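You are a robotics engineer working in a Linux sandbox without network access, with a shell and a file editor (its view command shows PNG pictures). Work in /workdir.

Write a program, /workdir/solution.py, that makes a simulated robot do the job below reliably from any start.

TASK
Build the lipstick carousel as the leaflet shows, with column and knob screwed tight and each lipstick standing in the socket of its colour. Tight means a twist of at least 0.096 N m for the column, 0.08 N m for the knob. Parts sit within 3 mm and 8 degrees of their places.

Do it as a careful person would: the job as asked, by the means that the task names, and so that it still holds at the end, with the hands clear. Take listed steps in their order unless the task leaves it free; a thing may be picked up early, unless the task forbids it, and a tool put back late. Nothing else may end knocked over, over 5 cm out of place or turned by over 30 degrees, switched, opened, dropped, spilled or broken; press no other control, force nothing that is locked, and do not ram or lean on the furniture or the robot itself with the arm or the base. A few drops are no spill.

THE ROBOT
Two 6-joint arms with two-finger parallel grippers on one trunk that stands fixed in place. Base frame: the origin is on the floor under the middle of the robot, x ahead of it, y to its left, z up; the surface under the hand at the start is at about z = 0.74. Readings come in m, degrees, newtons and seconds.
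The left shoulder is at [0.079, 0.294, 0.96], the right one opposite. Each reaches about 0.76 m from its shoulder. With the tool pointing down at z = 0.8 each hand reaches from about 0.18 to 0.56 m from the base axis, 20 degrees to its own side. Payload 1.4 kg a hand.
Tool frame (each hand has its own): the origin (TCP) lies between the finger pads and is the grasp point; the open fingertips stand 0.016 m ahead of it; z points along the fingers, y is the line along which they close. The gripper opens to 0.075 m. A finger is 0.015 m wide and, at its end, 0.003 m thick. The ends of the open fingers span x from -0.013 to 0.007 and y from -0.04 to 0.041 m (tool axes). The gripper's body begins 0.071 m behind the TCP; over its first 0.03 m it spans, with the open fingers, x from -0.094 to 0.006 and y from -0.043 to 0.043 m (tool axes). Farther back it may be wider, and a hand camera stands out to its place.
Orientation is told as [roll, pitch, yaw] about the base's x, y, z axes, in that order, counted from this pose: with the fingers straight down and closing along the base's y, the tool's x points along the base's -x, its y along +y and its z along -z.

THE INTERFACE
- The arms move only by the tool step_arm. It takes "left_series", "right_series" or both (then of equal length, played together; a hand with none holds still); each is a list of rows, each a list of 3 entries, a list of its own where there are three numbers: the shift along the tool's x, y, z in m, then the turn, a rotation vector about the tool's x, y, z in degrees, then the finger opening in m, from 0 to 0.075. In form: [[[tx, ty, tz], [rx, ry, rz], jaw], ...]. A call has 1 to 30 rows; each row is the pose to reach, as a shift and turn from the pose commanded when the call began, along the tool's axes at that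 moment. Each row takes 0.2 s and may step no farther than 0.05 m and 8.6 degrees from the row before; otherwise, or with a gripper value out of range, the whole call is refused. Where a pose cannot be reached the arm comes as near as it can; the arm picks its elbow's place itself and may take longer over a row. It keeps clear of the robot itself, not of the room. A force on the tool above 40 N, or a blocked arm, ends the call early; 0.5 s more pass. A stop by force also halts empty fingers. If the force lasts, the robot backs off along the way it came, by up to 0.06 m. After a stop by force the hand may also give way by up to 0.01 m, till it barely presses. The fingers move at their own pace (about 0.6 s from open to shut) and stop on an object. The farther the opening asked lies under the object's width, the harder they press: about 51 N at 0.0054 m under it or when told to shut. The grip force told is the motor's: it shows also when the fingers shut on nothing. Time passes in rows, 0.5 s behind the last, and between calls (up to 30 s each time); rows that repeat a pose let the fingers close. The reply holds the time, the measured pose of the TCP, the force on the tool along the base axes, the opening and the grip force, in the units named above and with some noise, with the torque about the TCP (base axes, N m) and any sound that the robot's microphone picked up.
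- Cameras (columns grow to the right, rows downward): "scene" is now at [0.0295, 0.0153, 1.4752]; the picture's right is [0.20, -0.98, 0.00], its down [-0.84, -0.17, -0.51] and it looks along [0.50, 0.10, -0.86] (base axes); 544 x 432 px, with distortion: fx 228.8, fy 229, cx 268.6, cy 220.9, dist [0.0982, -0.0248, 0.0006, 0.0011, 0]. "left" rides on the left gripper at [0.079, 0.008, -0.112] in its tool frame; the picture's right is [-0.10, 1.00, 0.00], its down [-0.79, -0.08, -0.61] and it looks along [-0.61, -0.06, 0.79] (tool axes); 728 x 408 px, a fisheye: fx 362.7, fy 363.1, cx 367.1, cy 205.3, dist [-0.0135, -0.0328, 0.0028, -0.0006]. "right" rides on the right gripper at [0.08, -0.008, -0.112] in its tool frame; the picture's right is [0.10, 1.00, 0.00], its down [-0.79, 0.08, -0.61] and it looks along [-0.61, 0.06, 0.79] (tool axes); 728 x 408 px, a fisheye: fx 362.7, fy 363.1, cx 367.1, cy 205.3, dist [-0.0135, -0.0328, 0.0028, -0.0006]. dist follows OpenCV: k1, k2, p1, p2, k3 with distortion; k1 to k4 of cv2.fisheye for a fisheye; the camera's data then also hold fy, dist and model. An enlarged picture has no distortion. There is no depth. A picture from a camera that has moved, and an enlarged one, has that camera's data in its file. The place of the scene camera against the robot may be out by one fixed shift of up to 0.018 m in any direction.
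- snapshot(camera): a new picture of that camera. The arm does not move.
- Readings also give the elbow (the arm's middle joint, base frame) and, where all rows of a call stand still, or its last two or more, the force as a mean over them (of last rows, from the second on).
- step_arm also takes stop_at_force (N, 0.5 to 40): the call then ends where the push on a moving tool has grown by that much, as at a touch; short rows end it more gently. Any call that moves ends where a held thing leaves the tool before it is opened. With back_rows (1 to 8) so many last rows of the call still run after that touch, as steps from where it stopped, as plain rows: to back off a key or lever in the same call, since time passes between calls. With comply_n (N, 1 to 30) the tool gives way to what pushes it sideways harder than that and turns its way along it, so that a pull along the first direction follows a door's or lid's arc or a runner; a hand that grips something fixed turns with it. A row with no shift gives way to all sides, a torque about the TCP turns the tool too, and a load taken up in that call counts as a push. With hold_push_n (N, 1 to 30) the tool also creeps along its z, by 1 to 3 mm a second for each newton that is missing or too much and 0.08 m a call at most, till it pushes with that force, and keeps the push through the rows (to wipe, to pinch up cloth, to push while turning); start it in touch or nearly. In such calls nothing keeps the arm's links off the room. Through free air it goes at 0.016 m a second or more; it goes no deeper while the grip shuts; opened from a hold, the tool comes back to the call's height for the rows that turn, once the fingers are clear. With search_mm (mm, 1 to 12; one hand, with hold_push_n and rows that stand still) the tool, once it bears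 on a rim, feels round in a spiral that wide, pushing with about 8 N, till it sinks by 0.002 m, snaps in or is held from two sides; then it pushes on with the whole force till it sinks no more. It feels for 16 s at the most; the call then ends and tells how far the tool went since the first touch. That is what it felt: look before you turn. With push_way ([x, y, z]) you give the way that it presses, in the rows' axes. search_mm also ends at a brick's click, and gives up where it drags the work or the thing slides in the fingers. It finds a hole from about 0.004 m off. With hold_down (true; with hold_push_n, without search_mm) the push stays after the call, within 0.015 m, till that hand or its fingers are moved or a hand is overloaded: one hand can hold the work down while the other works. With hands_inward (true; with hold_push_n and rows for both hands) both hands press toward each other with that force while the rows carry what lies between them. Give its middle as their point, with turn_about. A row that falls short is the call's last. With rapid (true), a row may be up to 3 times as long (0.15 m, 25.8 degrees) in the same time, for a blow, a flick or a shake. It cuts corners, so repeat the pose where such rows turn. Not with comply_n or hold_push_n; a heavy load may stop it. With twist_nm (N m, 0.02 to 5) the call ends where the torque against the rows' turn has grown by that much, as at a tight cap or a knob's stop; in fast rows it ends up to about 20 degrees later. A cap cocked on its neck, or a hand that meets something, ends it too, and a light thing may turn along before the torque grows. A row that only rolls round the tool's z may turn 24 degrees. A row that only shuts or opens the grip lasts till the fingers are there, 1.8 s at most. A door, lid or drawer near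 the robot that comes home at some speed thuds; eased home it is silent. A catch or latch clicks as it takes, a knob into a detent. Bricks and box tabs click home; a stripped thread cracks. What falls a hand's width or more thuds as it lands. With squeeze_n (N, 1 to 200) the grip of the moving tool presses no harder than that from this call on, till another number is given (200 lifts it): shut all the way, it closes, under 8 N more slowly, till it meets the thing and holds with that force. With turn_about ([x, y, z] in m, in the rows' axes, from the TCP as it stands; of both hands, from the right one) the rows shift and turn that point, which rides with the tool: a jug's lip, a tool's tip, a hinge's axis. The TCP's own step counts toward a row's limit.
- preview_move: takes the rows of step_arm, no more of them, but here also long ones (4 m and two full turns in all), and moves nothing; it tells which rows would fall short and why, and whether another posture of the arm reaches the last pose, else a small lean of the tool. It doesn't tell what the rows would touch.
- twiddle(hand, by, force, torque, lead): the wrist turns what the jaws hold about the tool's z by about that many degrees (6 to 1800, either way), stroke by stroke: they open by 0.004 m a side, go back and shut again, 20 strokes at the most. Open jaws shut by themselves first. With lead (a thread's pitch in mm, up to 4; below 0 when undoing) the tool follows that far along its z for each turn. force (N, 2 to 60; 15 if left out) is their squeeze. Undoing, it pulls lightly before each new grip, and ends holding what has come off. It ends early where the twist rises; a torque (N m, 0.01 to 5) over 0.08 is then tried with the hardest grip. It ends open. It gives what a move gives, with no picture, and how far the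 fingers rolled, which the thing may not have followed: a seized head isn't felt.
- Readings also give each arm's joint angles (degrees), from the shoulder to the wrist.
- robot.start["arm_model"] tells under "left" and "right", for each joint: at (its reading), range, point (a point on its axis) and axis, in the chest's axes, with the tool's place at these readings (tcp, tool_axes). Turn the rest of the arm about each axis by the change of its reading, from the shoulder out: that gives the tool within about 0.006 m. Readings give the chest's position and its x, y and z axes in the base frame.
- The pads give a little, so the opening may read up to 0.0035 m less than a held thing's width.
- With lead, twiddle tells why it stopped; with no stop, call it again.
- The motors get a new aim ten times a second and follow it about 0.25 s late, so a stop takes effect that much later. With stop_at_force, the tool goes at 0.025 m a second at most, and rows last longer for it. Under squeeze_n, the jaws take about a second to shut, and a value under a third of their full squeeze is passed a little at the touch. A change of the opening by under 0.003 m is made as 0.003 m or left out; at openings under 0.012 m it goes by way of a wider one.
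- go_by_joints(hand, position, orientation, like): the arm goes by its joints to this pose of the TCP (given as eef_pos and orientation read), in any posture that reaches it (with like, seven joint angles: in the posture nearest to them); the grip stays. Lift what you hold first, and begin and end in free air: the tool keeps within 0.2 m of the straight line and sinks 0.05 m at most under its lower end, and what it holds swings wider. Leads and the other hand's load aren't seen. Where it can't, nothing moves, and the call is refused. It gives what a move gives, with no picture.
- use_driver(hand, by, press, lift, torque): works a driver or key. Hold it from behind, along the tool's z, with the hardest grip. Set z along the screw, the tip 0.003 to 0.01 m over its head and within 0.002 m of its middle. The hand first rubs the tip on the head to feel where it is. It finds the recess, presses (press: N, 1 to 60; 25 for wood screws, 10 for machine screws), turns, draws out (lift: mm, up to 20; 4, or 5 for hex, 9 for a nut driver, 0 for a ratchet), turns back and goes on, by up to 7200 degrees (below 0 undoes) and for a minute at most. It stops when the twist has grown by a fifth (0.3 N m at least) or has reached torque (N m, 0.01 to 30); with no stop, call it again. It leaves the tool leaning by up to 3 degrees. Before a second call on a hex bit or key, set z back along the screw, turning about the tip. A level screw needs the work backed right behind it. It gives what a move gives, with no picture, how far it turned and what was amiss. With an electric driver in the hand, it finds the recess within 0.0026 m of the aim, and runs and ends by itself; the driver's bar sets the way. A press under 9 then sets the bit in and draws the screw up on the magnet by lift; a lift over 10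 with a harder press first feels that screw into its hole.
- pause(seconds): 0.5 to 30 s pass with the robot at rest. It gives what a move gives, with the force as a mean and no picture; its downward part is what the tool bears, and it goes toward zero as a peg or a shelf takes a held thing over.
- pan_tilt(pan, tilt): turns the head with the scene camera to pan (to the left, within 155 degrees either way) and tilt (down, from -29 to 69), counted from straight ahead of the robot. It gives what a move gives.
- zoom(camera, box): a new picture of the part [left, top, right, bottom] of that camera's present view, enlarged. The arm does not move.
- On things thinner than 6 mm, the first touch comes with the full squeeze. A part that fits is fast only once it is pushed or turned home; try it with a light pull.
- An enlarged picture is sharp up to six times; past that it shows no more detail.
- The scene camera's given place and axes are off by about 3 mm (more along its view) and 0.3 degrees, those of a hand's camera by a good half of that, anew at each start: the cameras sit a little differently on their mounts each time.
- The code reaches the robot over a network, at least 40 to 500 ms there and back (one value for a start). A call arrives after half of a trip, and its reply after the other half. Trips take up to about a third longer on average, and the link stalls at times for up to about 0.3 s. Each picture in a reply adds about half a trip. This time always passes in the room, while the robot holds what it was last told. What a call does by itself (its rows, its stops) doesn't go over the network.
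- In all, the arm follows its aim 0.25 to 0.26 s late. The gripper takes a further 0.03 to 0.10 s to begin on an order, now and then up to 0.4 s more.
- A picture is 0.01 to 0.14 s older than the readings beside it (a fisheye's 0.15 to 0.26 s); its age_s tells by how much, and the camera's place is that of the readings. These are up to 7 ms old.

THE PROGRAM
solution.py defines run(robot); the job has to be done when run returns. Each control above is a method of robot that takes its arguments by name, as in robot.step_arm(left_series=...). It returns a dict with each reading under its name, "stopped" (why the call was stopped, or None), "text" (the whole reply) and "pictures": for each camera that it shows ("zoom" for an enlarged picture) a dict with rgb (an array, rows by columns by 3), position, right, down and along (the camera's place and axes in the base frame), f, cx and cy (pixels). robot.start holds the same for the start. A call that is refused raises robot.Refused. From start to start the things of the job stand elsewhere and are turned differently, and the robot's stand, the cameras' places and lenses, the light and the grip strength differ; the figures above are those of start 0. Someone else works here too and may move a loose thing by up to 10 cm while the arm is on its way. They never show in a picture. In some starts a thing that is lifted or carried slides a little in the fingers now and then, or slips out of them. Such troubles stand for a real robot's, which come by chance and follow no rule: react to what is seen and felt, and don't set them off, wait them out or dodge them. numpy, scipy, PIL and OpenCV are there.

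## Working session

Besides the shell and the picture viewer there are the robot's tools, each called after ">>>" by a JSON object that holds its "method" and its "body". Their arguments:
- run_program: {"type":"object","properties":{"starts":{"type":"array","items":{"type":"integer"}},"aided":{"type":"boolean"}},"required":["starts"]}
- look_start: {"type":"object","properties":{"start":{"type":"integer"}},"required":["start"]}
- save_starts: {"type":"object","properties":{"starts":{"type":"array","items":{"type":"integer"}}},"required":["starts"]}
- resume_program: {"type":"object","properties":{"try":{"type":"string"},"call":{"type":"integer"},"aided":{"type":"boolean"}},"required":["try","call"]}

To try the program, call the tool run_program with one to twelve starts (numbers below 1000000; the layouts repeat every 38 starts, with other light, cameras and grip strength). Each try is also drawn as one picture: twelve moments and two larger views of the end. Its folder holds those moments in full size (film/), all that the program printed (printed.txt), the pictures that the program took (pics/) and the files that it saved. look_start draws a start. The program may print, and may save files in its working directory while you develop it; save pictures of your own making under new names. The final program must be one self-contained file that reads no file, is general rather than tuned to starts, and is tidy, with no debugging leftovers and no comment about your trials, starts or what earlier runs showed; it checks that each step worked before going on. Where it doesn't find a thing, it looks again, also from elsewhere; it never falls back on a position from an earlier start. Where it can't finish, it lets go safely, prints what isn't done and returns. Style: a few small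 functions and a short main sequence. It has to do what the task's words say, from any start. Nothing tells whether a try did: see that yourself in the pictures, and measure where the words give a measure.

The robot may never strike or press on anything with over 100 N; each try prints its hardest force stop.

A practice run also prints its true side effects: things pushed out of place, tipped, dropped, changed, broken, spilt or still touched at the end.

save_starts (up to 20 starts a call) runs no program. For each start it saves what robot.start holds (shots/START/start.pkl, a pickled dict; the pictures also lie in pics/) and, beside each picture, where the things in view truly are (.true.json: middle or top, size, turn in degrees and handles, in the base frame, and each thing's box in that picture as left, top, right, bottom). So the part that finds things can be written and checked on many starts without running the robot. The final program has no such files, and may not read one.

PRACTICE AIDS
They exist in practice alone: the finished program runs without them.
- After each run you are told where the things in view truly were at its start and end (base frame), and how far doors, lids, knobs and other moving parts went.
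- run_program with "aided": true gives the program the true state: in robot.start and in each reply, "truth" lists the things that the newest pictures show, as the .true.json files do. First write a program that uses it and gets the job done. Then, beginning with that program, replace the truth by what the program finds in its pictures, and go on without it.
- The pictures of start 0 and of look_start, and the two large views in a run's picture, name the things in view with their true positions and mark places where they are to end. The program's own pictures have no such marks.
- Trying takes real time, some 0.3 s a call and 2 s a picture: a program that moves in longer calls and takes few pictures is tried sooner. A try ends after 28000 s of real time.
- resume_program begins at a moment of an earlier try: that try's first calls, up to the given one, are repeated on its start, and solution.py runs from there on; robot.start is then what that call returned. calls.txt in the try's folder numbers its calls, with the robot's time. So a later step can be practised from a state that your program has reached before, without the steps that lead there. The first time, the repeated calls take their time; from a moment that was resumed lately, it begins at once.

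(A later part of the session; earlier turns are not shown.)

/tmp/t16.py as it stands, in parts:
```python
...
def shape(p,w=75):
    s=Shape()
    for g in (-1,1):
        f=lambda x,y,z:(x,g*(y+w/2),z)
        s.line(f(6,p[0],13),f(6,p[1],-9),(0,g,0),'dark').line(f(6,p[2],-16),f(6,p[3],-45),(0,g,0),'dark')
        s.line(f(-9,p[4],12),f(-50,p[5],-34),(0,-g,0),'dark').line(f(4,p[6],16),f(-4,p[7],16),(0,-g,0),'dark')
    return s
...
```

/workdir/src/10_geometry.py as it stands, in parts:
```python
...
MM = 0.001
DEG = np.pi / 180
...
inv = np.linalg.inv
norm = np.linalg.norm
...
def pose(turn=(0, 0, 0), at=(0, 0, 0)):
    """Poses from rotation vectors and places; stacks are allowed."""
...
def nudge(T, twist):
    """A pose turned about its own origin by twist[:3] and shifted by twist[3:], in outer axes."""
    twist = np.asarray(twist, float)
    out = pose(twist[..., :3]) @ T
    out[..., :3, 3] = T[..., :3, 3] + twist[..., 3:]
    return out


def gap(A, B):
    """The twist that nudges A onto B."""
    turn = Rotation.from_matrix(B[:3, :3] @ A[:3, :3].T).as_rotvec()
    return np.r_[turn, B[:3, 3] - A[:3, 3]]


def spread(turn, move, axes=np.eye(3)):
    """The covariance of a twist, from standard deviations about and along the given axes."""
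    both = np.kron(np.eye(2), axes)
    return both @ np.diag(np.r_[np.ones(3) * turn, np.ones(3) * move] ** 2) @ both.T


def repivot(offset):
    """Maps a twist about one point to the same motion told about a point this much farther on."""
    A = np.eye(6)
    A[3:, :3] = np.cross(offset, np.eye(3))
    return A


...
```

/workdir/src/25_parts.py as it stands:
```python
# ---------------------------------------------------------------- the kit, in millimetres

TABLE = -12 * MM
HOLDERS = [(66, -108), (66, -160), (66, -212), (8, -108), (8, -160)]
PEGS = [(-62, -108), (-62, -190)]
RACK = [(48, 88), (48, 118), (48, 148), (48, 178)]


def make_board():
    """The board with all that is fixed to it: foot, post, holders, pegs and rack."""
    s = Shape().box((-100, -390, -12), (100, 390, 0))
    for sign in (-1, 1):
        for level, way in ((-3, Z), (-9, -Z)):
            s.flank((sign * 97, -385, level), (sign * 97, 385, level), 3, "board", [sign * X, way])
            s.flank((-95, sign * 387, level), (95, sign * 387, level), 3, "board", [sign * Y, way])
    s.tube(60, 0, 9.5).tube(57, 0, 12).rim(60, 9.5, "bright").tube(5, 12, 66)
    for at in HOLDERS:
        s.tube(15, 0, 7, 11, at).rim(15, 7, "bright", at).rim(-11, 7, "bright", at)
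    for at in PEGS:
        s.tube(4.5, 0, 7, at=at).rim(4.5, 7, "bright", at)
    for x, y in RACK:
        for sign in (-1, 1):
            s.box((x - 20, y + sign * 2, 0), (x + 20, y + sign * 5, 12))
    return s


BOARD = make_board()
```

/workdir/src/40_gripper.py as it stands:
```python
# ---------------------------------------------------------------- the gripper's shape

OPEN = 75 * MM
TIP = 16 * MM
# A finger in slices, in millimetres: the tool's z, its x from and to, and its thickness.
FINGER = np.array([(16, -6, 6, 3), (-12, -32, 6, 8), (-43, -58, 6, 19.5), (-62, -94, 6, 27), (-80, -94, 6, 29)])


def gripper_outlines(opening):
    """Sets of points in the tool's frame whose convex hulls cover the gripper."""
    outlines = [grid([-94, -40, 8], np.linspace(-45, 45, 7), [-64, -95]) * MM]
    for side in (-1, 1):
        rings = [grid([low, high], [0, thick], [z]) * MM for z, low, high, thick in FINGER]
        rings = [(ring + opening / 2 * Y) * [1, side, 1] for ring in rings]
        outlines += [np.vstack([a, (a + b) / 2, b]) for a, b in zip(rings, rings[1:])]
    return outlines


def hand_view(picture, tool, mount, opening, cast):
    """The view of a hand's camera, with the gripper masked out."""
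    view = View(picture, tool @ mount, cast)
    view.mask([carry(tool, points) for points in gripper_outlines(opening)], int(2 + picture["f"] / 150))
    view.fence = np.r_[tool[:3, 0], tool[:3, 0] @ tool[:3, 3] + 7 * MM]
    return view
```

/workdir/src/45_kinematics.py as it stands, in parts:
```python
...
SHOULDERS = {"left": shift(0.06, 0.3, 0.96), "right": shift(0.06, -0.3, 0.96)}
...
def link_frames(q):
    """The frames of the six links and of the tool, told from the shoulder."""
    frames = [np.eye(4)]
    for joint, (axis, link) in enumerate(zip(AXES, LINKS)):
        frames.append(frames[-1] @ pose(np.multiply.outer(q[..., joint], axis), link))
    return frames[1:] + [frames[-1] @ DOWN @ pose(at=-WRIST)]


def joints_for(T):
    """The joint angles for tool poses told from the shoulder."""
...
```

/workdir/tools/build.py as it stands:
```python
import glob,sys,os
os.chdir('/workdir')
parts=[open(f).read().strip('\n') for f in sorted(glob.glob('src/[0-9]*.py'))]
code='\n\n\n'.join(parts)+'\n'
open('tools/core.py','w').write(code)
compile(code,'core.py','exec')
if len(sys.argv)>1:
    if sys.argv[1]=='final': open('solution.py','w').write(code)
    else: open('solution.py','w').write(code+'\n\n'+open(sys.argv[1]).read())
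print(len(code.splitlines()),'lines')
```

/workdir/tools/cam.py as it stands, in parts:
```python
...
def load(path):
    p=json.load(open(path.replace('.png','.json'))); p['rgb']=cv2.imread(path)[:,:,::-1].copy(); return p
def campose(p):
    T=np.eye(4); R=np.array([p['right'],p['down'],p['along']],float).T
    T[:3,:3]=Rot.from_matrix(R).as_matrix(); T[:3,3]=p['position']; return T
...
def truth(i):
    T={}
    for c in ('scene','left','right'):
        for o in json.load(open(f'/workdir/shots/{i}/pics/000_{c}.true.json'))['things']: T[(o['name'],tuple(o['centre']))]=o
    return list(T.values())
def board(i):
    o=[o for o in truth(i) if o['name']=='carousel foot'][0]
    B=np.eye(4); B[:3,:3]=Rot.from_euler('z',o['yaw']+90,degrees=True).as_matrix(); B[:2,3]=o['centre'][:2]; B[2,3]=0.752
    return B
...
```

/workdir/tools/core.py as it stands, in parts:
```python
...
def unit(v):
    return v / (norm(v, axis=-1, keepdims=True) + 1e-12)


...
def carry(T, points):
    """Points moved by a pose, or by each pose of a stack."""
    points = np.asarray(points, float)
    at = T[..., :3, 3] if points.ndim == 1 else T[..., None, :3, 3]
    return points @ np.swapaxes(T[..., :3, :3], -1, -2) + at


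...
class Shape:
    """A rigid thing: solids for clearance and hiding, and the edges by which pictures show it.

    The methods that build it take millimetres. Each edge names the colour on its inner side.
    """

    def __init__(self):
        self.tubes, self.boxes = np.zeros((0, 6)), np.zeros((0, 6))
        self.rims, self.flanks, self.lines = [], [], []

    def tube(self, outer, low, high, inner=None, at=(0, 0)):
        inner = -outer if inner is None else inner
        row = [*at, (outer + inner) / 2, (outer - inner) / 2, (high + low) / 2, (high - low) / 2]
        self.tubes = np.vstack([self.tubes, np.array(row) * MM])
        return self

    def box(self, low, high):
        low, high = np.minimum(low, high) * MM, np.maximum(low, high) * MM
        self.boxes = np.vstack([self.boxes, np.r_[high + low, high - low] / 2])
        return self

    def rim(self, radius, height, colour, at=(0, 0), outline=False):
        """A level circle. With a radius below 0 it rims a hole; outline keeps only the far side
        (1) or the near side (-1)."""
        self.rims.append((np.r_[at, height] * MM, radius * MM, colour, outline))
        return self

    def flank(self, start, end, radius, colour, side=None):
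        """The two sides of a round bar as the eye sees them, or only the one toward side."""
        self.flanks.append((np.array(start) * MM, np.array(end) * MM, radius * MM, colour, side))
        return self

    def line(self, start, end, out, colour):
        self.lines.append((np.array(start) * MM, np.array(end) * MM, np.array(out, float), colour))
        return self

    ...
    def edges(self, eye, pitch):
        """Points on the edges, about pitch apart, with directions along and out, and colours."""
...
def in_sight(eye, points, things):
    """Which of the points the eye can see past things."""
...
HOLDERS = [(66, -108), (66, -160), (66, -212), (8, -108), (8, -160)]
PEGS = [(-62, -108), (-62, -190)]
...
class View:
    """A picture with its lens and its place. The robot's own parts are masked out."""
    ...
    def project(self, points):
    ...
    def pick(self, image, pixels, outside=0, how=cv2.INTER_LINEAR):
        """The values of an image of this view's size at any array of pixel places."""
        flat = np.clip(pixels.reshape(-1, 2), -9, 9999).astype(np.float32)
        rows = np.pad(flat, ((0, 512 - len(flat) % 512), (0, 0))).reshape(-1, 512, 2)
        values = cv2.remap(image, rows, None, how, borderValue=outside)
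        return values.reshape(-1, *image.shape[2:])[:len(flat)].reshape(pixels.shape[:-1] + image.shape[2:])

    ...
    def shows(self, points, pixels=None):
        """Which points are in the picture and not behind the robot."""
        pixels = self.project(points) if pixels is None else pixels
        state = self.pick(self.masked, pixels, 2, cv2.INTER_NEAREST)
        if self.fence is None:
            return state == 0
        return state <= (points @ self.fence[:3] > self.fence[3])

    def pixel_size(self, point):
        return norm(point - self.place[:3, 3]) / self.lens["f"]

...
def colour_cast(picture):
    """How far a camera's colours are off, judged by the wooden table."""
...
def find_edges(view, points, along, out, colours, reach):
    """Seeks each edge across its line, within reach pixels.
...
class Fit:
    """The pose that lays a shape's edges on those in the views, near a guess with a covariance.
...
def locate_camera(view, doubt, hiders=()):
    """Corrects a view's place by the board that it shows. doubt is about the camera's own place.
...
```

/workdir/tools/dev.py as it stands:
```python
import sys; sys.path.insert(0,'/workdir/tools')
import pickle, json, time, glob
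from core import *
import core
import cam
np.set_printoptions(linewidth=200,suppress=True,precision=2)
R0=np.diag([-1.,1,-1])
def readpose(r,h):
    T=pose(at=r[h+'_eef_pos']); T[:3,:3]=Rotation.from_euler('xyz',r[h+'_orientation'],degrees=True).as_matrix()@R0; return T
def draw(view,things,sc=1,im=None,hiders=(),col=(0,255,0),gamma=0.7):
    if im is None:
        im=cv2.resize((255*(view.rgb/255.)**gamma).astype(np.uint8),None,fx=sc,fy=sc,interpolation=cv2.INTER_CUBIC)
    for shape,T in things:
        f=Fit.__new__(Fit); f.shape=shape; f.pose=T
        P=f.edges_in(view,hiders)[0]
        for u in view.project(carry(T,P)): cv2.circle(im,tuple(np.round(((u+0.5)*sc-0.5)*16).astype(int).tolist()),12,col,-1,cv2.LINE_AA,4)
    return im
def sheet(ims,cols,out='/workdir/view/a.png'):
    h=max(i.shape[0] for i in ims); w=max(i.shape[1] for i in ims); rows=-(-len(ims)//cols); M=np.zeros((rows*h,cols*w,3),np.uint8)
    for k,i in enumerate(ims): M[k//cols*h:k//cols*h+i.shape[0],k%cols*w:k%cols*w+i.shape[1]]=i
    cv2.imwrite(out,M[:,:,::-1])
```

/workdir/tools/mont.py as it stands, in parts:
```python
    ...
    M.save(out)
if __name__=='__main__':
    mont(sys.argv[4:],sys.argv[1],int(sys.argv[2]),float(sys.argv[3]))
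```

View /workdir/view/a.png

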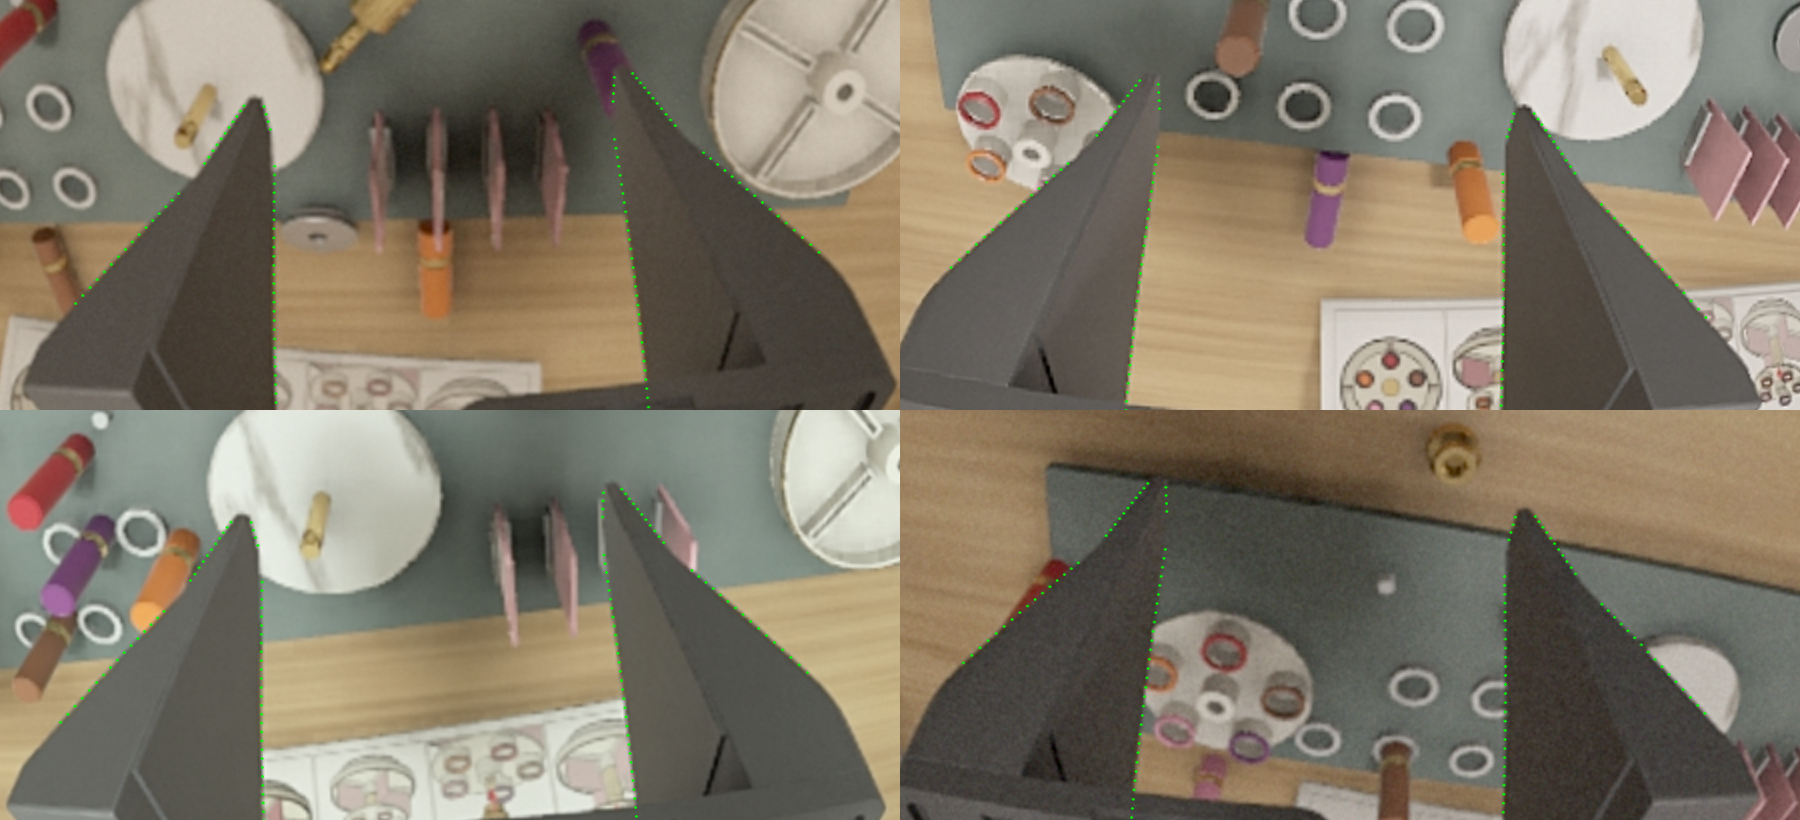

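```bash
cd /workdir; export PYTHONPATH=$PYTHONPATH:/workdir/tools; python3 - <<'E'
import re
p='src/10_geometry.py'; s=open(p).read()
s=s.replace('''    """The twist that nudges A onto B."""
    turn = Rotation.from_matrix(B[:3, :3] @ A[:3, :3].T).as_rotvec()
    return np.r_[turn, B[:3, 3] - A[:3, 3]]
''','''    """The twist that nudges A onto B."""
    turn = B[..., :3, :3] @ np.swapaxes(A[..., :3, :3], -1, -2)
    turn = Rotation.from_matrix(turn.reshape(-1, 3, 3)).as_rotvec().reshape(turn.shape[:-1])
    return np.concatenate([turn, B[..., :3, 3] - A[..., :3, 3]], -1)
''')
open(p,'w').write(s)
E
cat >> src/40_gripper.py <<'E'


def true_mount(pictures, mount):
    """The camera's place on the gripper, corrected by the outline of the wide open fingers."""
    outline = Shape()
    for side in (-1, 1):
        for start, end, out in (((6, 40.4, 13), (6, 44.4, -9), Y), ((6, 46.7, -16), (6, 58.8, -45), Y),
                                ((-9, 37.2, 12), (-50, 39.65, -34), -Y), ((4, 37.7, 16), (-4, 37.6, 16), -Y)):
            outline.line(np.multiply(start, (1, side, 1)), np.multiply(end, (1, side, 1)), side * out, "dark")
    views = [View(picture, mount) for picture in pictures]
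    fit = Fit(outline, np.eye(4), spread(0.17 * DEG, 2 * MM), views, reach=4 * MM)
    return inv(fit.pose) @ mount if fit.share > 0.5 else mount
E
cat >> src/45_kinematics.py <<'E'


class Calibration:
    """A Kalman filter that learns where a tool truly is for given readings of the motors.

    Its state: six joint offsets, the sag of three joints, the first joint's play, and twists of
    the shoulder, of the tool and of a small rest that changes as the arm moves on.
    """

    DOUBT = np.r_[np.r_[[1.0] * 3, [2.5] * 3, [0.6] * 3, 0.03, [0.4] * 3] * DEG, [12 * MM] * 3,
                  [0.08 * DEG] * 3, [1.5 * MM] * 3, [0.09 * DEG] * 3, [0.55 * MM] * 3]
    PLAY = 0.1 * DEG

    def __init__(self, shoulder):
        self.shoulder, self.state, self.doubt = shoulder, np.zeros(28), np.diag(self.DOUBT ** 2)
        self.play = 0.0

    def tool(self, q, state=None):
        state = self.state if state is None else state
        offsets, sag, play, base, tool, rest = np.split(state, [6, 9, 10, 16, 22], -1)
        out = np.stack([norm(T[..., :2, 3], axis=-1) for T in link_frames(q)], -1)
        q = q + offsets
        q[..., 1:4] += sag * (out[..., 6:] - out[..., 1:4]) / 0.3
        q[..., 0] -= (self.PLAY + play[..., 0]) * self.play
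        T = nudge(self.shoulder, base) @ link_frames(q)[-1] @ pose(tool[..., :3], tool[..., 3:])
        return nudge(T, rest)

    def reading_for(self, T):
        """The poses, told from the shoulder, that the motors read when the tool is truly at T."""
        reading = inv(self.shoulder) @ T
        for _ in range(5):
            q = joints_for(reading)
            reading = link_frames(q)[-1] @ inv(self.tool(q)) @ T
        return reading

    def slope(self, q):
        return gap(self.tool(q), self.tool(q, self.state + 1e-5 * np.eye(28))).T / 1e-5

    def tool_doubt(self, q):
        slope = self.slope(q)
        return slope @ self.doubt @ slope.T

    def moved(self, way):
        """Takes note that the joints went through these angles."""
        steps = np.diff(way, axis=0)
        for turn in steps[:, 0]:
            self.play = np.clip(self.play + turn / self.PLAY, -1, 1)
        kept = np.r_[np.ones(22), np.full(6, np.exp(-0.05 - norm(steps, axis=1).sum() / 0.8))]
        self.doubt = np.outer(kept, kept) * self.doubt + np.diag((1 - kept ** 2) * self.DOUBT ** 2)
        self.state = kept * self.state

    def learn(self, q, seen, info):
        """Takes in a pose of the tool that a picture gave, with what it tells about each twist."""
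        before = self.state
        for _ in range(3):
            slope = self.slope(q)
            gain = self.doubt @ slope.T @ np.linalg.solve(info @ slope @ self.doubt @ slope.T + np.eye(6), info)
            self.state = before + gain @ (gap(self.tool(q), seen) + slope @ (self.state - before))
        self.doubt = self.doubt - gain @ slope @ self.doubt
        self.doubt = (self.doubt + self.doubt.T) / 2
E
python3 tools/build.py; cat > /tmp/t17.py <<'E'
from dev import *
U=np.r_[[DEG]*3,[MM]*3]
def replay(run,st,cals=None,name='log.pkl'):
    L=pickle.load(open(f'/workdir/runs/{run}/{name}','rb')); Bi=inv(cam.board(st)); out=[]
    cals=cals or {}
    for h in ('left','right'):
        p0=L['start']['pictures'][h]; M0=inv(readpose(L['start'],h))@cam.campose(p0); M=true_mount([p0],M0); cast=colour_cast(p0)
        c=cals.setdefault(h,Calibration(Bi@SHOULDERS[h])); last=None; es=[]; res=''
        for e in L['log']:
            if e['h']!=h: continue
            rd=inv(SHOULDERS[h])@readpose(e['r'],h); q=joints_for(rd)
            if last is not None: c.moved(joints_for(nudge(last,np.linspace(0,1,6)[:,None]*gap(last,rd))))
            last=rd; tool=c.tool(q); v=hand_view(e['pic'],tool,M,0.075,cast); A=repivot((v.place-tool)[:3,3])
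            info=locate_camera(v,A@c.tool_doubt(q)@A.T*1.5)
            res+='-' if info is None else 'o'
            if info is not None:
                es.append(gap(tool,v.place@inv(M))/U); c.learn(q,v.place@inv(M),4*A.T@info@A)
            v.place=c.tool(q)@M; e['view']=v; e['q']=q; e['ok']=info is not None; e['M']=M; e['cast']=cast; v.maps={}; out.append(e)
        if len(es)>4:
            es=np.abs(es); print(run,h,res,'\n  med',np.median(es[3:],0),'90',np.percentile(es[3:],90,0),'first',norm(es[:5,3:],axis=1),'tool',c.state[16:22]/U)
    return out,cals
if __name__=='__main__':
    o16,c=replay('005_start16',16); o10,_=replay('005_start10',10); oz,_=replay('006_start16',16,c)
    pickle.dump((o16,o10,oz),open('/tmp/views.pkl','wb')); print([(e['name'],e['h'][0],e['ok']) for e in oz])
E
export OMP_NUM_THREADS=1; time python3 /tmp/t17.py
```

```text
622 lines
005_start16 left oooooooooooooooooooooooooo-ooooooo 
  med [0.02 0.03 0.05 0.36 0.32 0.26] 90 [0.11 0.15 0.14 1.3  0.97 0.9 ] first [6.91 6.14 1.32 1.22 1.69] tool [ 0.06 -0.06  0.    1.16  0.25 -2.65]
005_start16 right oooooooooooooooooooooooooooooooooo 
  med [0.04 0.04 0.05 0.35 0.35 0.25] 90 [0.11 0.12 0.15 1.17 1.16 0.75] first [15.02  1.29  2.62  2.71  1.29] tool [ 0.    0.01 -0.    1.    0.38 -2.31]
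005_start10 left ooooooooooooooooooooooo-oooooooooo 
  med [0.04 0.05 0.04 0.33 0.29 0.27] 90 [0.2  0.13 0.1  1.49 0.85 1.  ] first [10.53  8.6   1.34  1.68  2.18] tool [ 0.15 -0.02 -0.    0.39  0.94 -1.78]
005_start10 right oooooooooooooooooooooooooooooooooo 
  med [0.02 0.03 0.04 0.34 0.25 0.21] 90 [0.09 0.11 0.13 1.   0.79 1.  ] first [4.19 2.39 1.1  2.43 0.77] tool [ 0.03 -0.05 -0.    0.13  0.48 -2.07]
006_start16 right -ooooooo 
  med [0.09 0.07 0.11 0.28 0.79 0.56] 90 [0.18 0.18 0.21 0.54 1.62 1.2 ] first [3.   0.42 1.33 1.93 0.89] tool [-0.   -0.02 -0.    0.79  0.39 -3.1 ]
[('lower', 'l', True), ('lowerhub', 'l', False), ('lowerhub', 'l', False), ('rack', 'l', False), ('rack', 'l', False), ('ring', 'l', True), ('ring', 'l', False), ('foot', 'l', True), ('foot', 'l', False), ('post', 'l', True), ('post', 'l', False), ('upper', 'r', False), ('rings', 'r', True), ('column', 'r', True), ('knob', 'r', True), ('lip', 'r', True), ('lip', 'r', True), ('peg', 'r', True), ('peg', 'r', True)]
real	0m6.480s
user	0m5.858s
sys	0m0.721s
```

```bash
cd /workdir; export PYTHONPATH=$PYTHONPATH:/workdir/tools; cat > /tmp/t18.py <<'E'
from dev import *
o16,o10,oz=pickle.load(open('/tmp/views.pkl','rb'))
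ims=[]
for k in (1,2,3,5,8,9,11,12,13,14,15,17):
    e=oz[k]; z=View(e['zoom'],e['view'].place)
    im=draw(z,[]); im=cv2.resize(im,None,fx=0.66,fy=0.66,interpolation=cv2.INTER_AREA); cv2.putText(im,f"{k} {e['name']}",(5,20),0,0.7,(0,255,0),2); ims.append(im)
sheet(ims,4)
for o in cam.truth(16): print(o['name'],(carry(inv(cam.board(16)),o['centre'])*1000).round(),o['yaw'],o['tilt'])
E
python3 /tmp/t18.py
```

```text
bearing ring [-60. 151.   4.] -169.0 0
lower tier [ 37. 342.  15.] 81.0 0
divider [ 48. 178.  30.] 0.0 0
divider [ 48. 148.  30.] 0.0 0
divider [ 48. 118.  30.] 0.0 0
divider [48. 88. 30.] 0.0 0
upper tier [  36. -278.   12.] -94.0 0
lipstick [ -30. -385.   36.] 127.0 0
lipstick [ 13. 211.  36.] -180.0 0
lipstick [ 128. -283.   24.] -125.0 0
lipstick [95. 16. 36.] 90.0 0
lipstick [  66. -160.   36.] -90.0 0
column [ -62. -108.   43.] -90.0 0
knob [-143. -170.    2.] -111.0 180
carousel foot [ 0.  0. 33.] -90.0 0
carousel board [0. 0. 0.] -90.0 0
```

View /workdir/view/a.png

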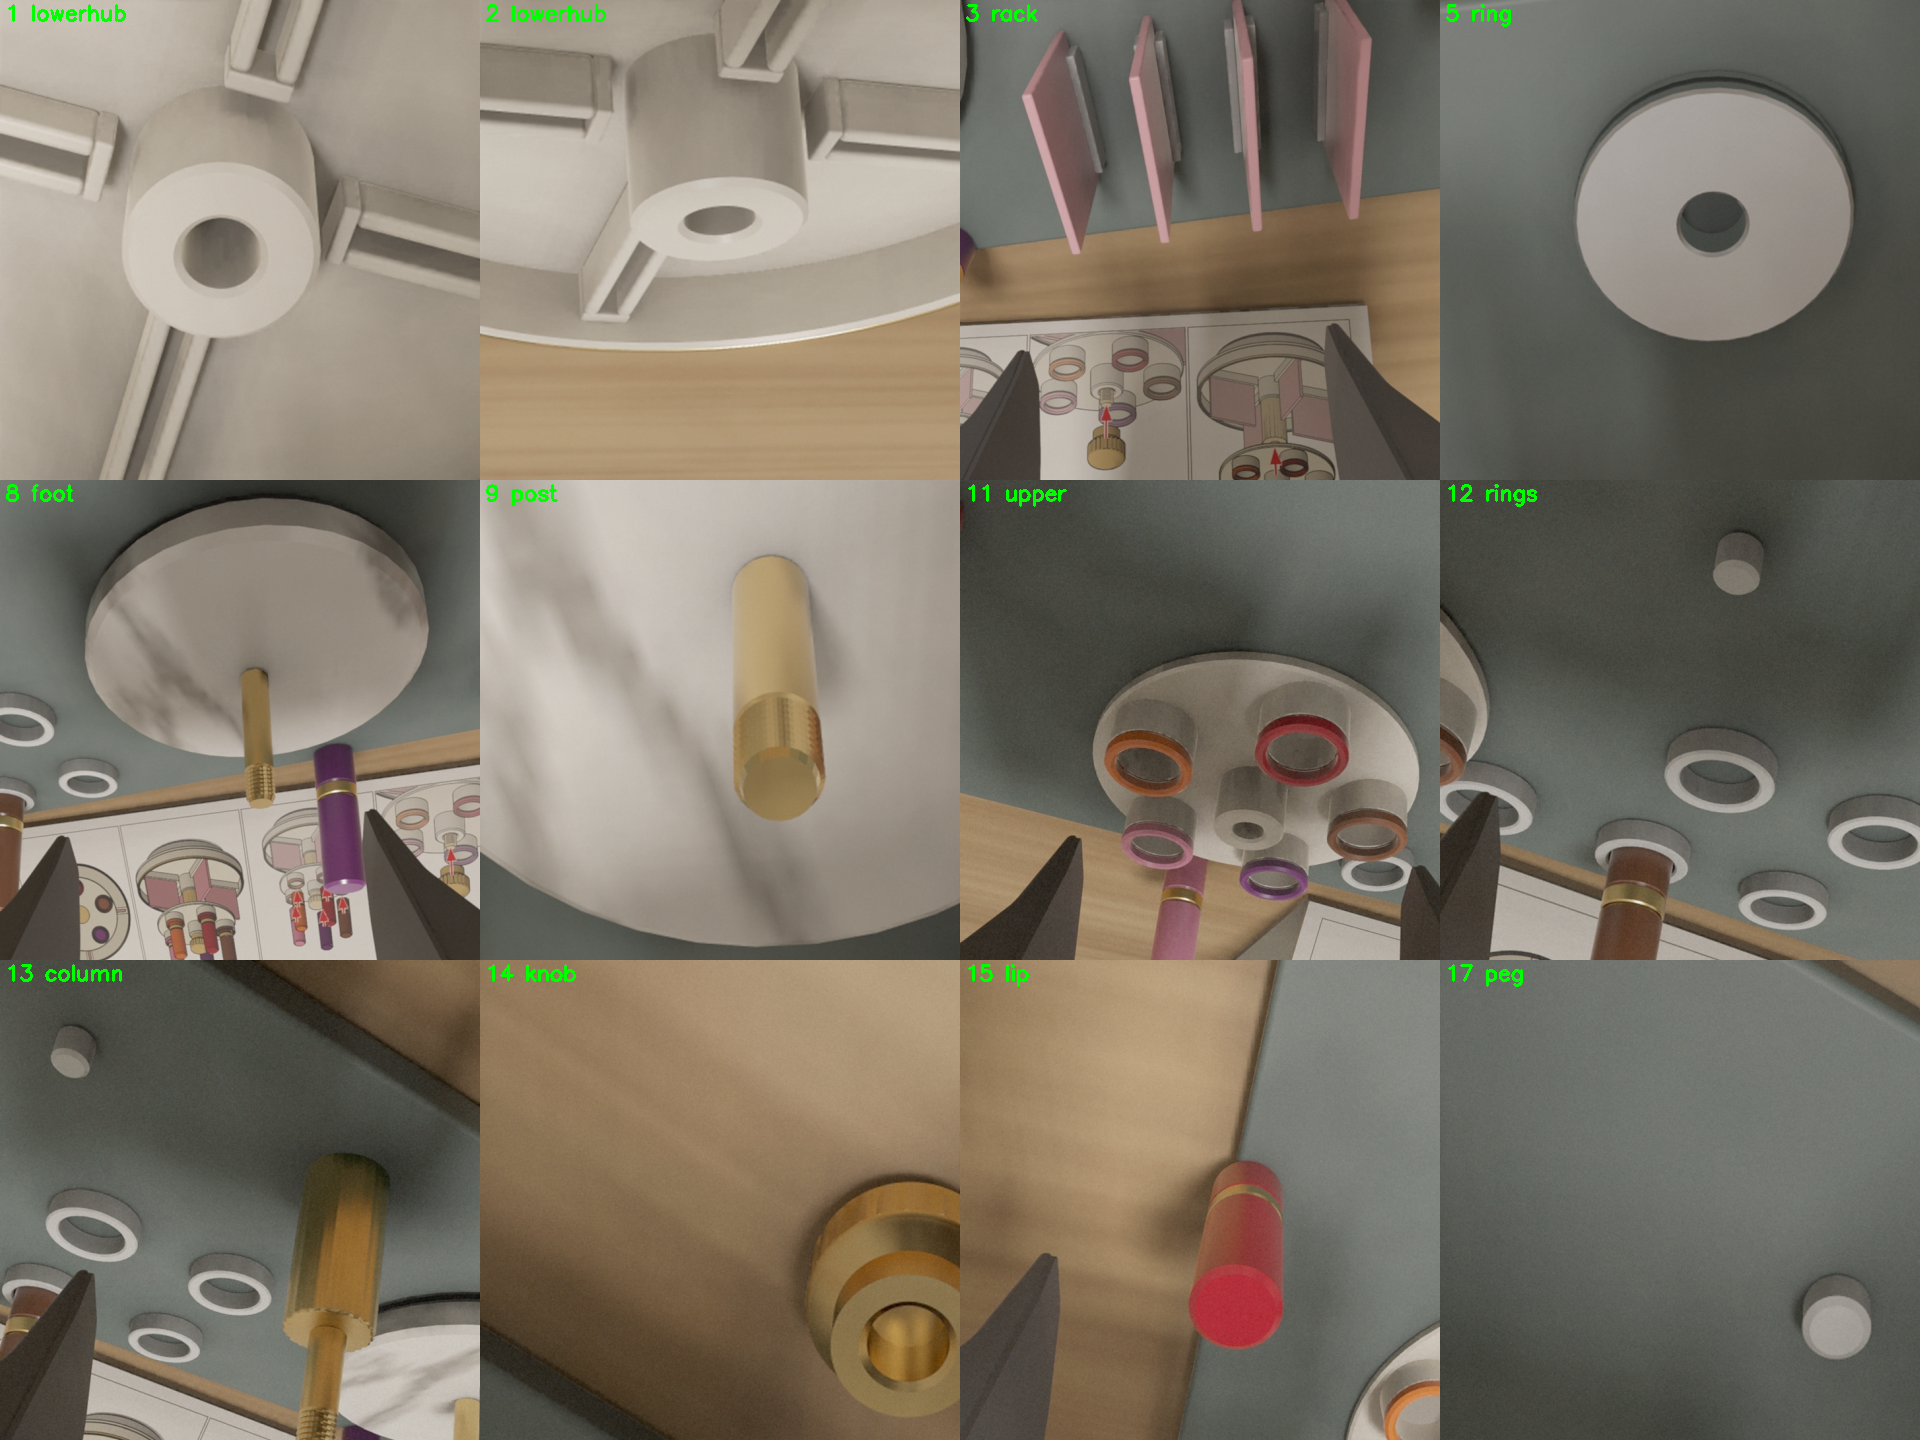

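```bash
cd /workdir; export PYTHONPATH=$PYTHONPATH:/workdir/tools; cat >> tools/dev.py <<'E'
def section(view,c,half,z0,z1,k=10,axis=Z,step=5):
    c=np.array(c,float)*MM; u=unit(np.cross(axis,view.place[:3,3]-c))
    zs=np.arange(z1,z0,-1/k); rs=np.arange(-half,half,1/k)
    P=c+rs[None,:,None]*MM*u+zs[:,None,None]*MM*axis
    im=view.pick(view.rgb,view.project(P),how=cv2.INTER_CUBIC).astype(np.float32); im=(255*np.clip(im/np.percentile(im,99.5),0,1)**0.8).astype(np.uint8)
    for z in range(int(np.ceil(z0/step)*step),int(z1),step):
        r=min(int(round((z1-z)*k)),len(zs)-1); im[r,::5]=(0,255,255); cv2.putText(im,str(z),(0,r),0,0.4,(0,255,255))
    for x in range(int(np.ceil(-half/step)*step),int(half),step):
        q=int(round((x+half)*k)); im[::5,q]=(0,255,255); cv2.putText(im,str(x),(q,10),0,0.35,(0,255,255))
    return im
E
cat > /tmp/t19.py <<'E'
from dev import *
o16,o10,oz=pickle.load(open('/tmp/views.pkl','rb'))
zv=lambda k: View(oz[k]['zoom'],oz[k]['view'].place)
fv=lambda k: oz[k]['view']
ims=[section(zv(2),(37,342,0),24,-14,44),section(zv(8),(0,0,0),24,2,80),section(zv(13),(-62,-108,0),24,-12,66),section(zv(8),(95,16,0),24,-2,76),
 section(zv(11),(36,-278,0),24,-10,40),section(zv(12),(8,-160,0),24,-18,25),section(zv(14),(-143,-170,0),24,-30,34),section(fv(13),(-62,-108,0),24,30,95)]
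sheet(ims,4)
E
python3 /tmp/t19.py
```

```text
(no output)
```

View /workdir/view/a.png

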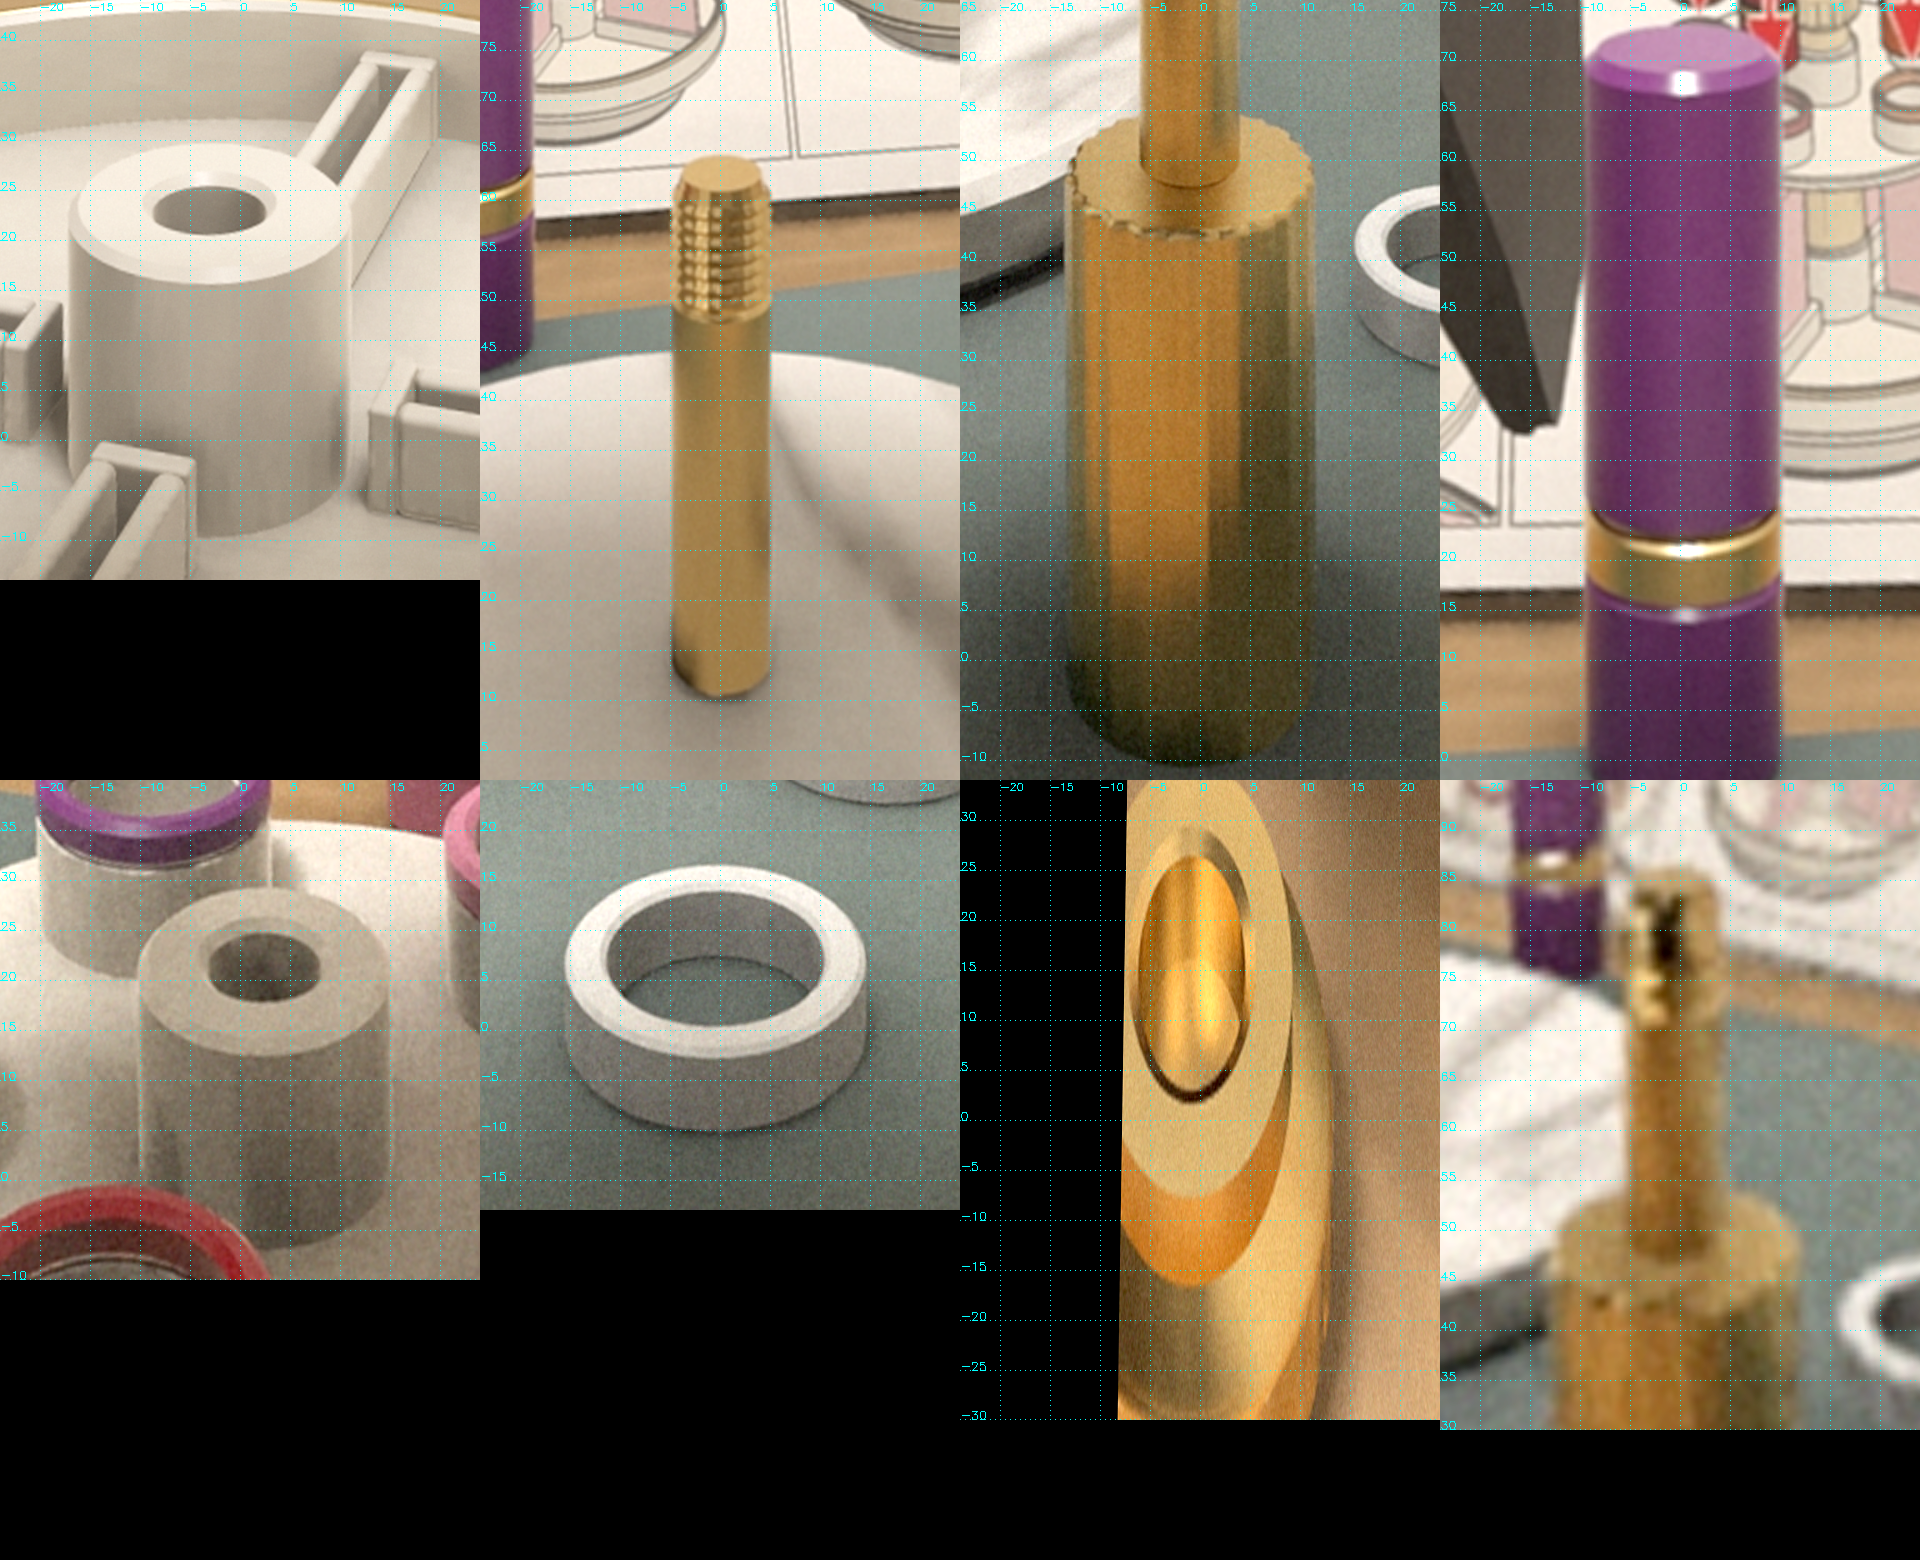

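```bash
cd /workdir; export PYTHONPATH=$PYTHONPATH:/workdir/tools; cat >> tools/dev.py <<'E'
def calibrate(make,p0,groups,prior,rounds=4,reach=4,sig=2.0,hiders=lambda g:()):
    """groups: list of (views, pose); each group's pose is free within prior. Fits the parameters."""
    from scipy.optimize import least_squares
    names=list(p0); p=np.array([p0[k] for k in names],float); start=p.copy(); mk=lambda p: make(**dict(zip(names,p)))
    poses=[g[1] for g in groups]
    for it in range(rounds):
        H=np.eye(len(p))/sig**2; b=(start-p)/sig**2; sh=mk(p); alts=[mk(p+1e-3*e) for e in np.eye(len(p))]; res=[]; shares=[]
        for gi,g in enumerate(groups):
            f=Fit(sh,g[1],prior,g[0],hiders(g),(2 if it else 4)*MM,poses[gi]); poses[gi]=T=f.pose; shares.append(f.share)
            if f.share<0.25: continue
            A=[];B=[];m=[]
            for v in g[0]:
                eye=carry(inv(T),v.place[:3,3]); size=v.pixel_size(T[:3,3]); pitch=np.clip(5*size,1.2*MM,4*MM)
                P,al,out,col=sh.edges(eye,pitch); keep=v.shows(carry(T,P))
                keep[keep]=in_sight(v.place[:3,3],carry(T,(P+0.5*MM*out)[keep]),[(sh,T),*hiders(g)])
                if keep.sum()<3: continue
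                noise=np.hypot(0.3,0.12*MM/size); R=T[:3,:3].T; W=carry(T,P[keep])
                n,found,ok=find_edges(v,W,al[keep]@R,out[keep]@R,col[keep],max(reach*(1.5 if it==0 else 1),1.2*MM/size)); u=v.project(W); ms=((found-u)*n).sum(1)
                Jp=[]
                for a in alts:
                    P2=a.edges(eye,pitch)[0]
                    Jp.append(((v.project(carry(T,P2[keep]))-u)*n).sum(1)/1e-3 if len(P2)==len(P) else 0*ms)
                sl=np.stack([((v.project(W+1e-5*e)-u)*n).sum(1)/1e-5 for e in (X,Y,Z)],1); Jt=np.hstack([np.cross(W-T[:3,3],sl),sl])
                sk=noise*(4 if it<rounds/2 else 1.5); w=ok/np.sqrt(1+(ms/sk)**2)/sk/2
                A.append(np.array(Jp).T*w[:,None]); B.append(Jt*w[:,None]); m.append(ms*w); res+=list(np.abs(ms[ok])*size/MM)
            if not A: continue
            A=np.vstack(A);B=np.vstack(B);m=np.concatenate(m); C=inv(B.T@B+inv(prior)); bt=B.T@m-inv(prior)@gap(g[1],T)
            H+=A.T@A-A.T@B@C@B.T@A; b+=A.T@m-A.T@B@C@bt
        p=p+np.linalg.solve(H,b)
    print('median miss mm',np.median(res).round(3),'share',np.percentile(shares,[10,50,90]),{k:(round(float(v),2),round(float(s),2)) for k,v,s in zip(names,p,np.sqrt(np.diag(inv(H))))})
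    return mk(p),poses
E
cat > /tmp/t20.py <<'E'
from dev import *
o16,o10,oz=pickle.load(open('/tmp/views.pkl','rb'))
def make(hx,hy,rr,zt,zb,fr,fz,fr2,fz2,ro,roz,ro2,roz2,ri,riz,pr,pz,x1,x2):
    s = Shape().box((-hx+.6, -hy+.6, -12), (hx-.6, hy-.6, zt))
    for sign in (-1, 1):
        for level, way in ((zt-rr, Z), (zb+rr, -Z)):
            s.flank((sign * (hx-rr), -385, level), (sign * (hx-rr), 385, level), rr, "board", [sign * X, way])
            s.flank((-95, sign * (hy-rr), level), (95, sign * (hy-rr), level), rr, "board", [sign * Y, way])
    s.tube(59, 0, 9.5).tube(57, 0, 12).rim(fr, fz, "bright",outline=1).rim(fr2, fz2, "bright",outline=-1).tube(5, 12, 66)
    for at in HOLDERS:
        at=(x1 if at[0]>50 else x2,at[1])
        s.tube(14.5, 0, 6.5, 11.5, at).rim(ro, roz, "bright", at,1).rim(ro2, roz2, "bright", at,-1).rim(-ri, riz, "bright", at)
    for at in PEGS:
        s.tube(4, 0, 7, at=at).rim(pr, pz, "bright", at)
    return s
G=[([e['view']],np.eye(4)) for e in o16+o10+oz if e['ok']]
calibrate(make,dict(hx=100,hy=390,rr=3,zt=0,zb=-12,fr=60,fz=9.5,fr2=60,fz2=9.5,ro=15,roz=7,ro2=15,roz2=7,ri=11,riz=7,pr=4.5,pz=7,x1=66,x2=8),G,spread(1*DEG,4*MM),6,reach=2.5)
E
export OMP_NUM_THREADS=1; time python3 /tmp/t20.py
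```

```text
median miss mm 0.139 share [0.71 0.82 0.9 ] {'hx': (99.55, 0.04), 'hy': (389.43, 0.11), 'rr': (1.09, 0.37), 'zt': (-2.14, 0.36), 'zb': (-12.11, 0.4), 'fr': (59.77, 0.03), 'fz': (12.0, 0.31), 'fr2': (60.11, 0.03), 'fz2': (11.65, 0.31), 'ro': (14.78, 0.03), 'roz': (6.18, 0.31), 'ro2': (14.79, 0.03), 'roz2': (5.29, 0.31), 'ri': (10.75, 0.01), 'riz': (5.79, 0.31), 'pr': (4.49, 0.02), 'pz': (6.35, 0.31), 'x1': (65.88, 0.04), 'x2': (7.89, 0.03)}
real	1m5.728s
user	1m5.334s
sys	0m0.176s
```

```bash
cd /workdir; export PYTHONPATH=$PYTHONPATH:/workdir/tools; python3 - <<'E'
p='src/25_parts.py'; s=open(p).read()
a=s.index('    s = Shape().box((-100'); b=s.index('    for x, y in RACK')
s=s[:a]+'''    s = Shape().box((-99.3, -389.3, -12), (99.3, 389.3, 0))
    for sign in (-1, 1):
        for level, way in ((-1, Z), (-9, -Z)):
            s.flank((sign * 98.6, -385, level), (sign * 98.6, 385, level), 1, "board", [sign * X, way])
            s.flank((-95, sign * 388.5, level), (95, sign * 388.5, level), 1, "board", [sign * Y, way])
    s.tube(59.8, 0, 13.7).rim(59.8, 14, "bright", outline=1).rim(60.1, 13.7, "bright", outline=-1).tube(5, 12, 66)
    for at in HOLDERS:
        s.tube(14.8, 0, 7.5, 10.8, at).rim(14.8, 7.8, "bright", at).rim(-10.75, 7.9, "bright", at)
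    for at in PEGS:
        s.tube(4.5, 0, 8, at=at).rim(4.5, 8.3, "bright", at)
'''+s[b:]
open(p,'w').write(s)
E
python3 tools/build.py; export OMP_NUM_THREADS=1; time python3 /tmp/t17.py
```

```text
622 lines
005_start16 left oooooooooooooooooooooooooo-ooooooo 
  med [0.04 0.03 0.05 0.26 0.36 0.2 ] 90 [0.1  0.08 0.16 1.05 0.94 0.51] first [3.88 2.52 1.17 1.19 0.48] tool [-0.02 -0.04  0.    0.83 -0.05 -3.02]
005_start16 right oooooooooooooooooooooooooooooooooo 
  med [0.04 0.04 0.04 0.37 0.37 0.33] 90 [0.13 0.1  0.15 1.14 1.23 0.66] first [15.25  1.19  2.89  2.56  1.33] tool [-0.01  0.01 -0.    0.93  0.37 -2.09]
005_start10 left oooooooooooooooooooooooooooooooooo 
  med [0.05 0.03 0.04 0.26 0.37 0.22] 90 [0.13 0.08 0.14 0.57 1.02 0.49] first [2.1  1.05 0.55 1.94 0.47] tool [-0.06  0.03  0.    0.05  0.12 -2.73]
005_start10 right oooooooooooooooooooooooooooooooooo 
  med [0.04 0.04 0.03 0.2  0.23 0.21] 90 [0.12 0.1  0.12 0.8  0.61 0.68] first [4.23 1.66 1.49 1.74 1.06] tool [ 0.02 -0.07 -0.    0.33  0.34 -2.28]
006_start16 left -----oooooo 
  med [0.05 0.02 0.03 0.21 0.4  0.23] 90 [0.1  0.04 0.05 0.28 0.63 0.24] first [0.67 1.21 0.43 0.55 0.25] tool [-0.03 -0.03  0.    0.85 -0.03 -2.86]
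006_start16 right -ooooooo 
  med [0.09 0.05 0.1  0.43 1.11 0.47] 90 [0.17 0.18 0.2  0.51 1.92 1.2 ] first [2.85 0.47 1.26 2.2  1.44] tool [-0.01 -0.01 -0.    0.66  0.39 -2.94]
[('lower', 'l', False), ('lowerhub', 'l', False), ('lowerhub', 'l', False), ('rack', 'l', False), ('rack', 'l', False), ('ring', 'l', True), ('ring', 'l', True), ('foot', 'l', True), ('foot', 'l', True), ('post', 'l', True), ('post', 'l', True), ('upper', 'r', False), ('rings', 'r', True), ('column', 'r', True), ('knob', 'r', True), ('lip', 'r', True), ('lip', 'r', True), ('peg', 'r', True), ('peg', 'r', True)]
real	0m8.451s
user	0m8.035s
sys	0m0.425s
```

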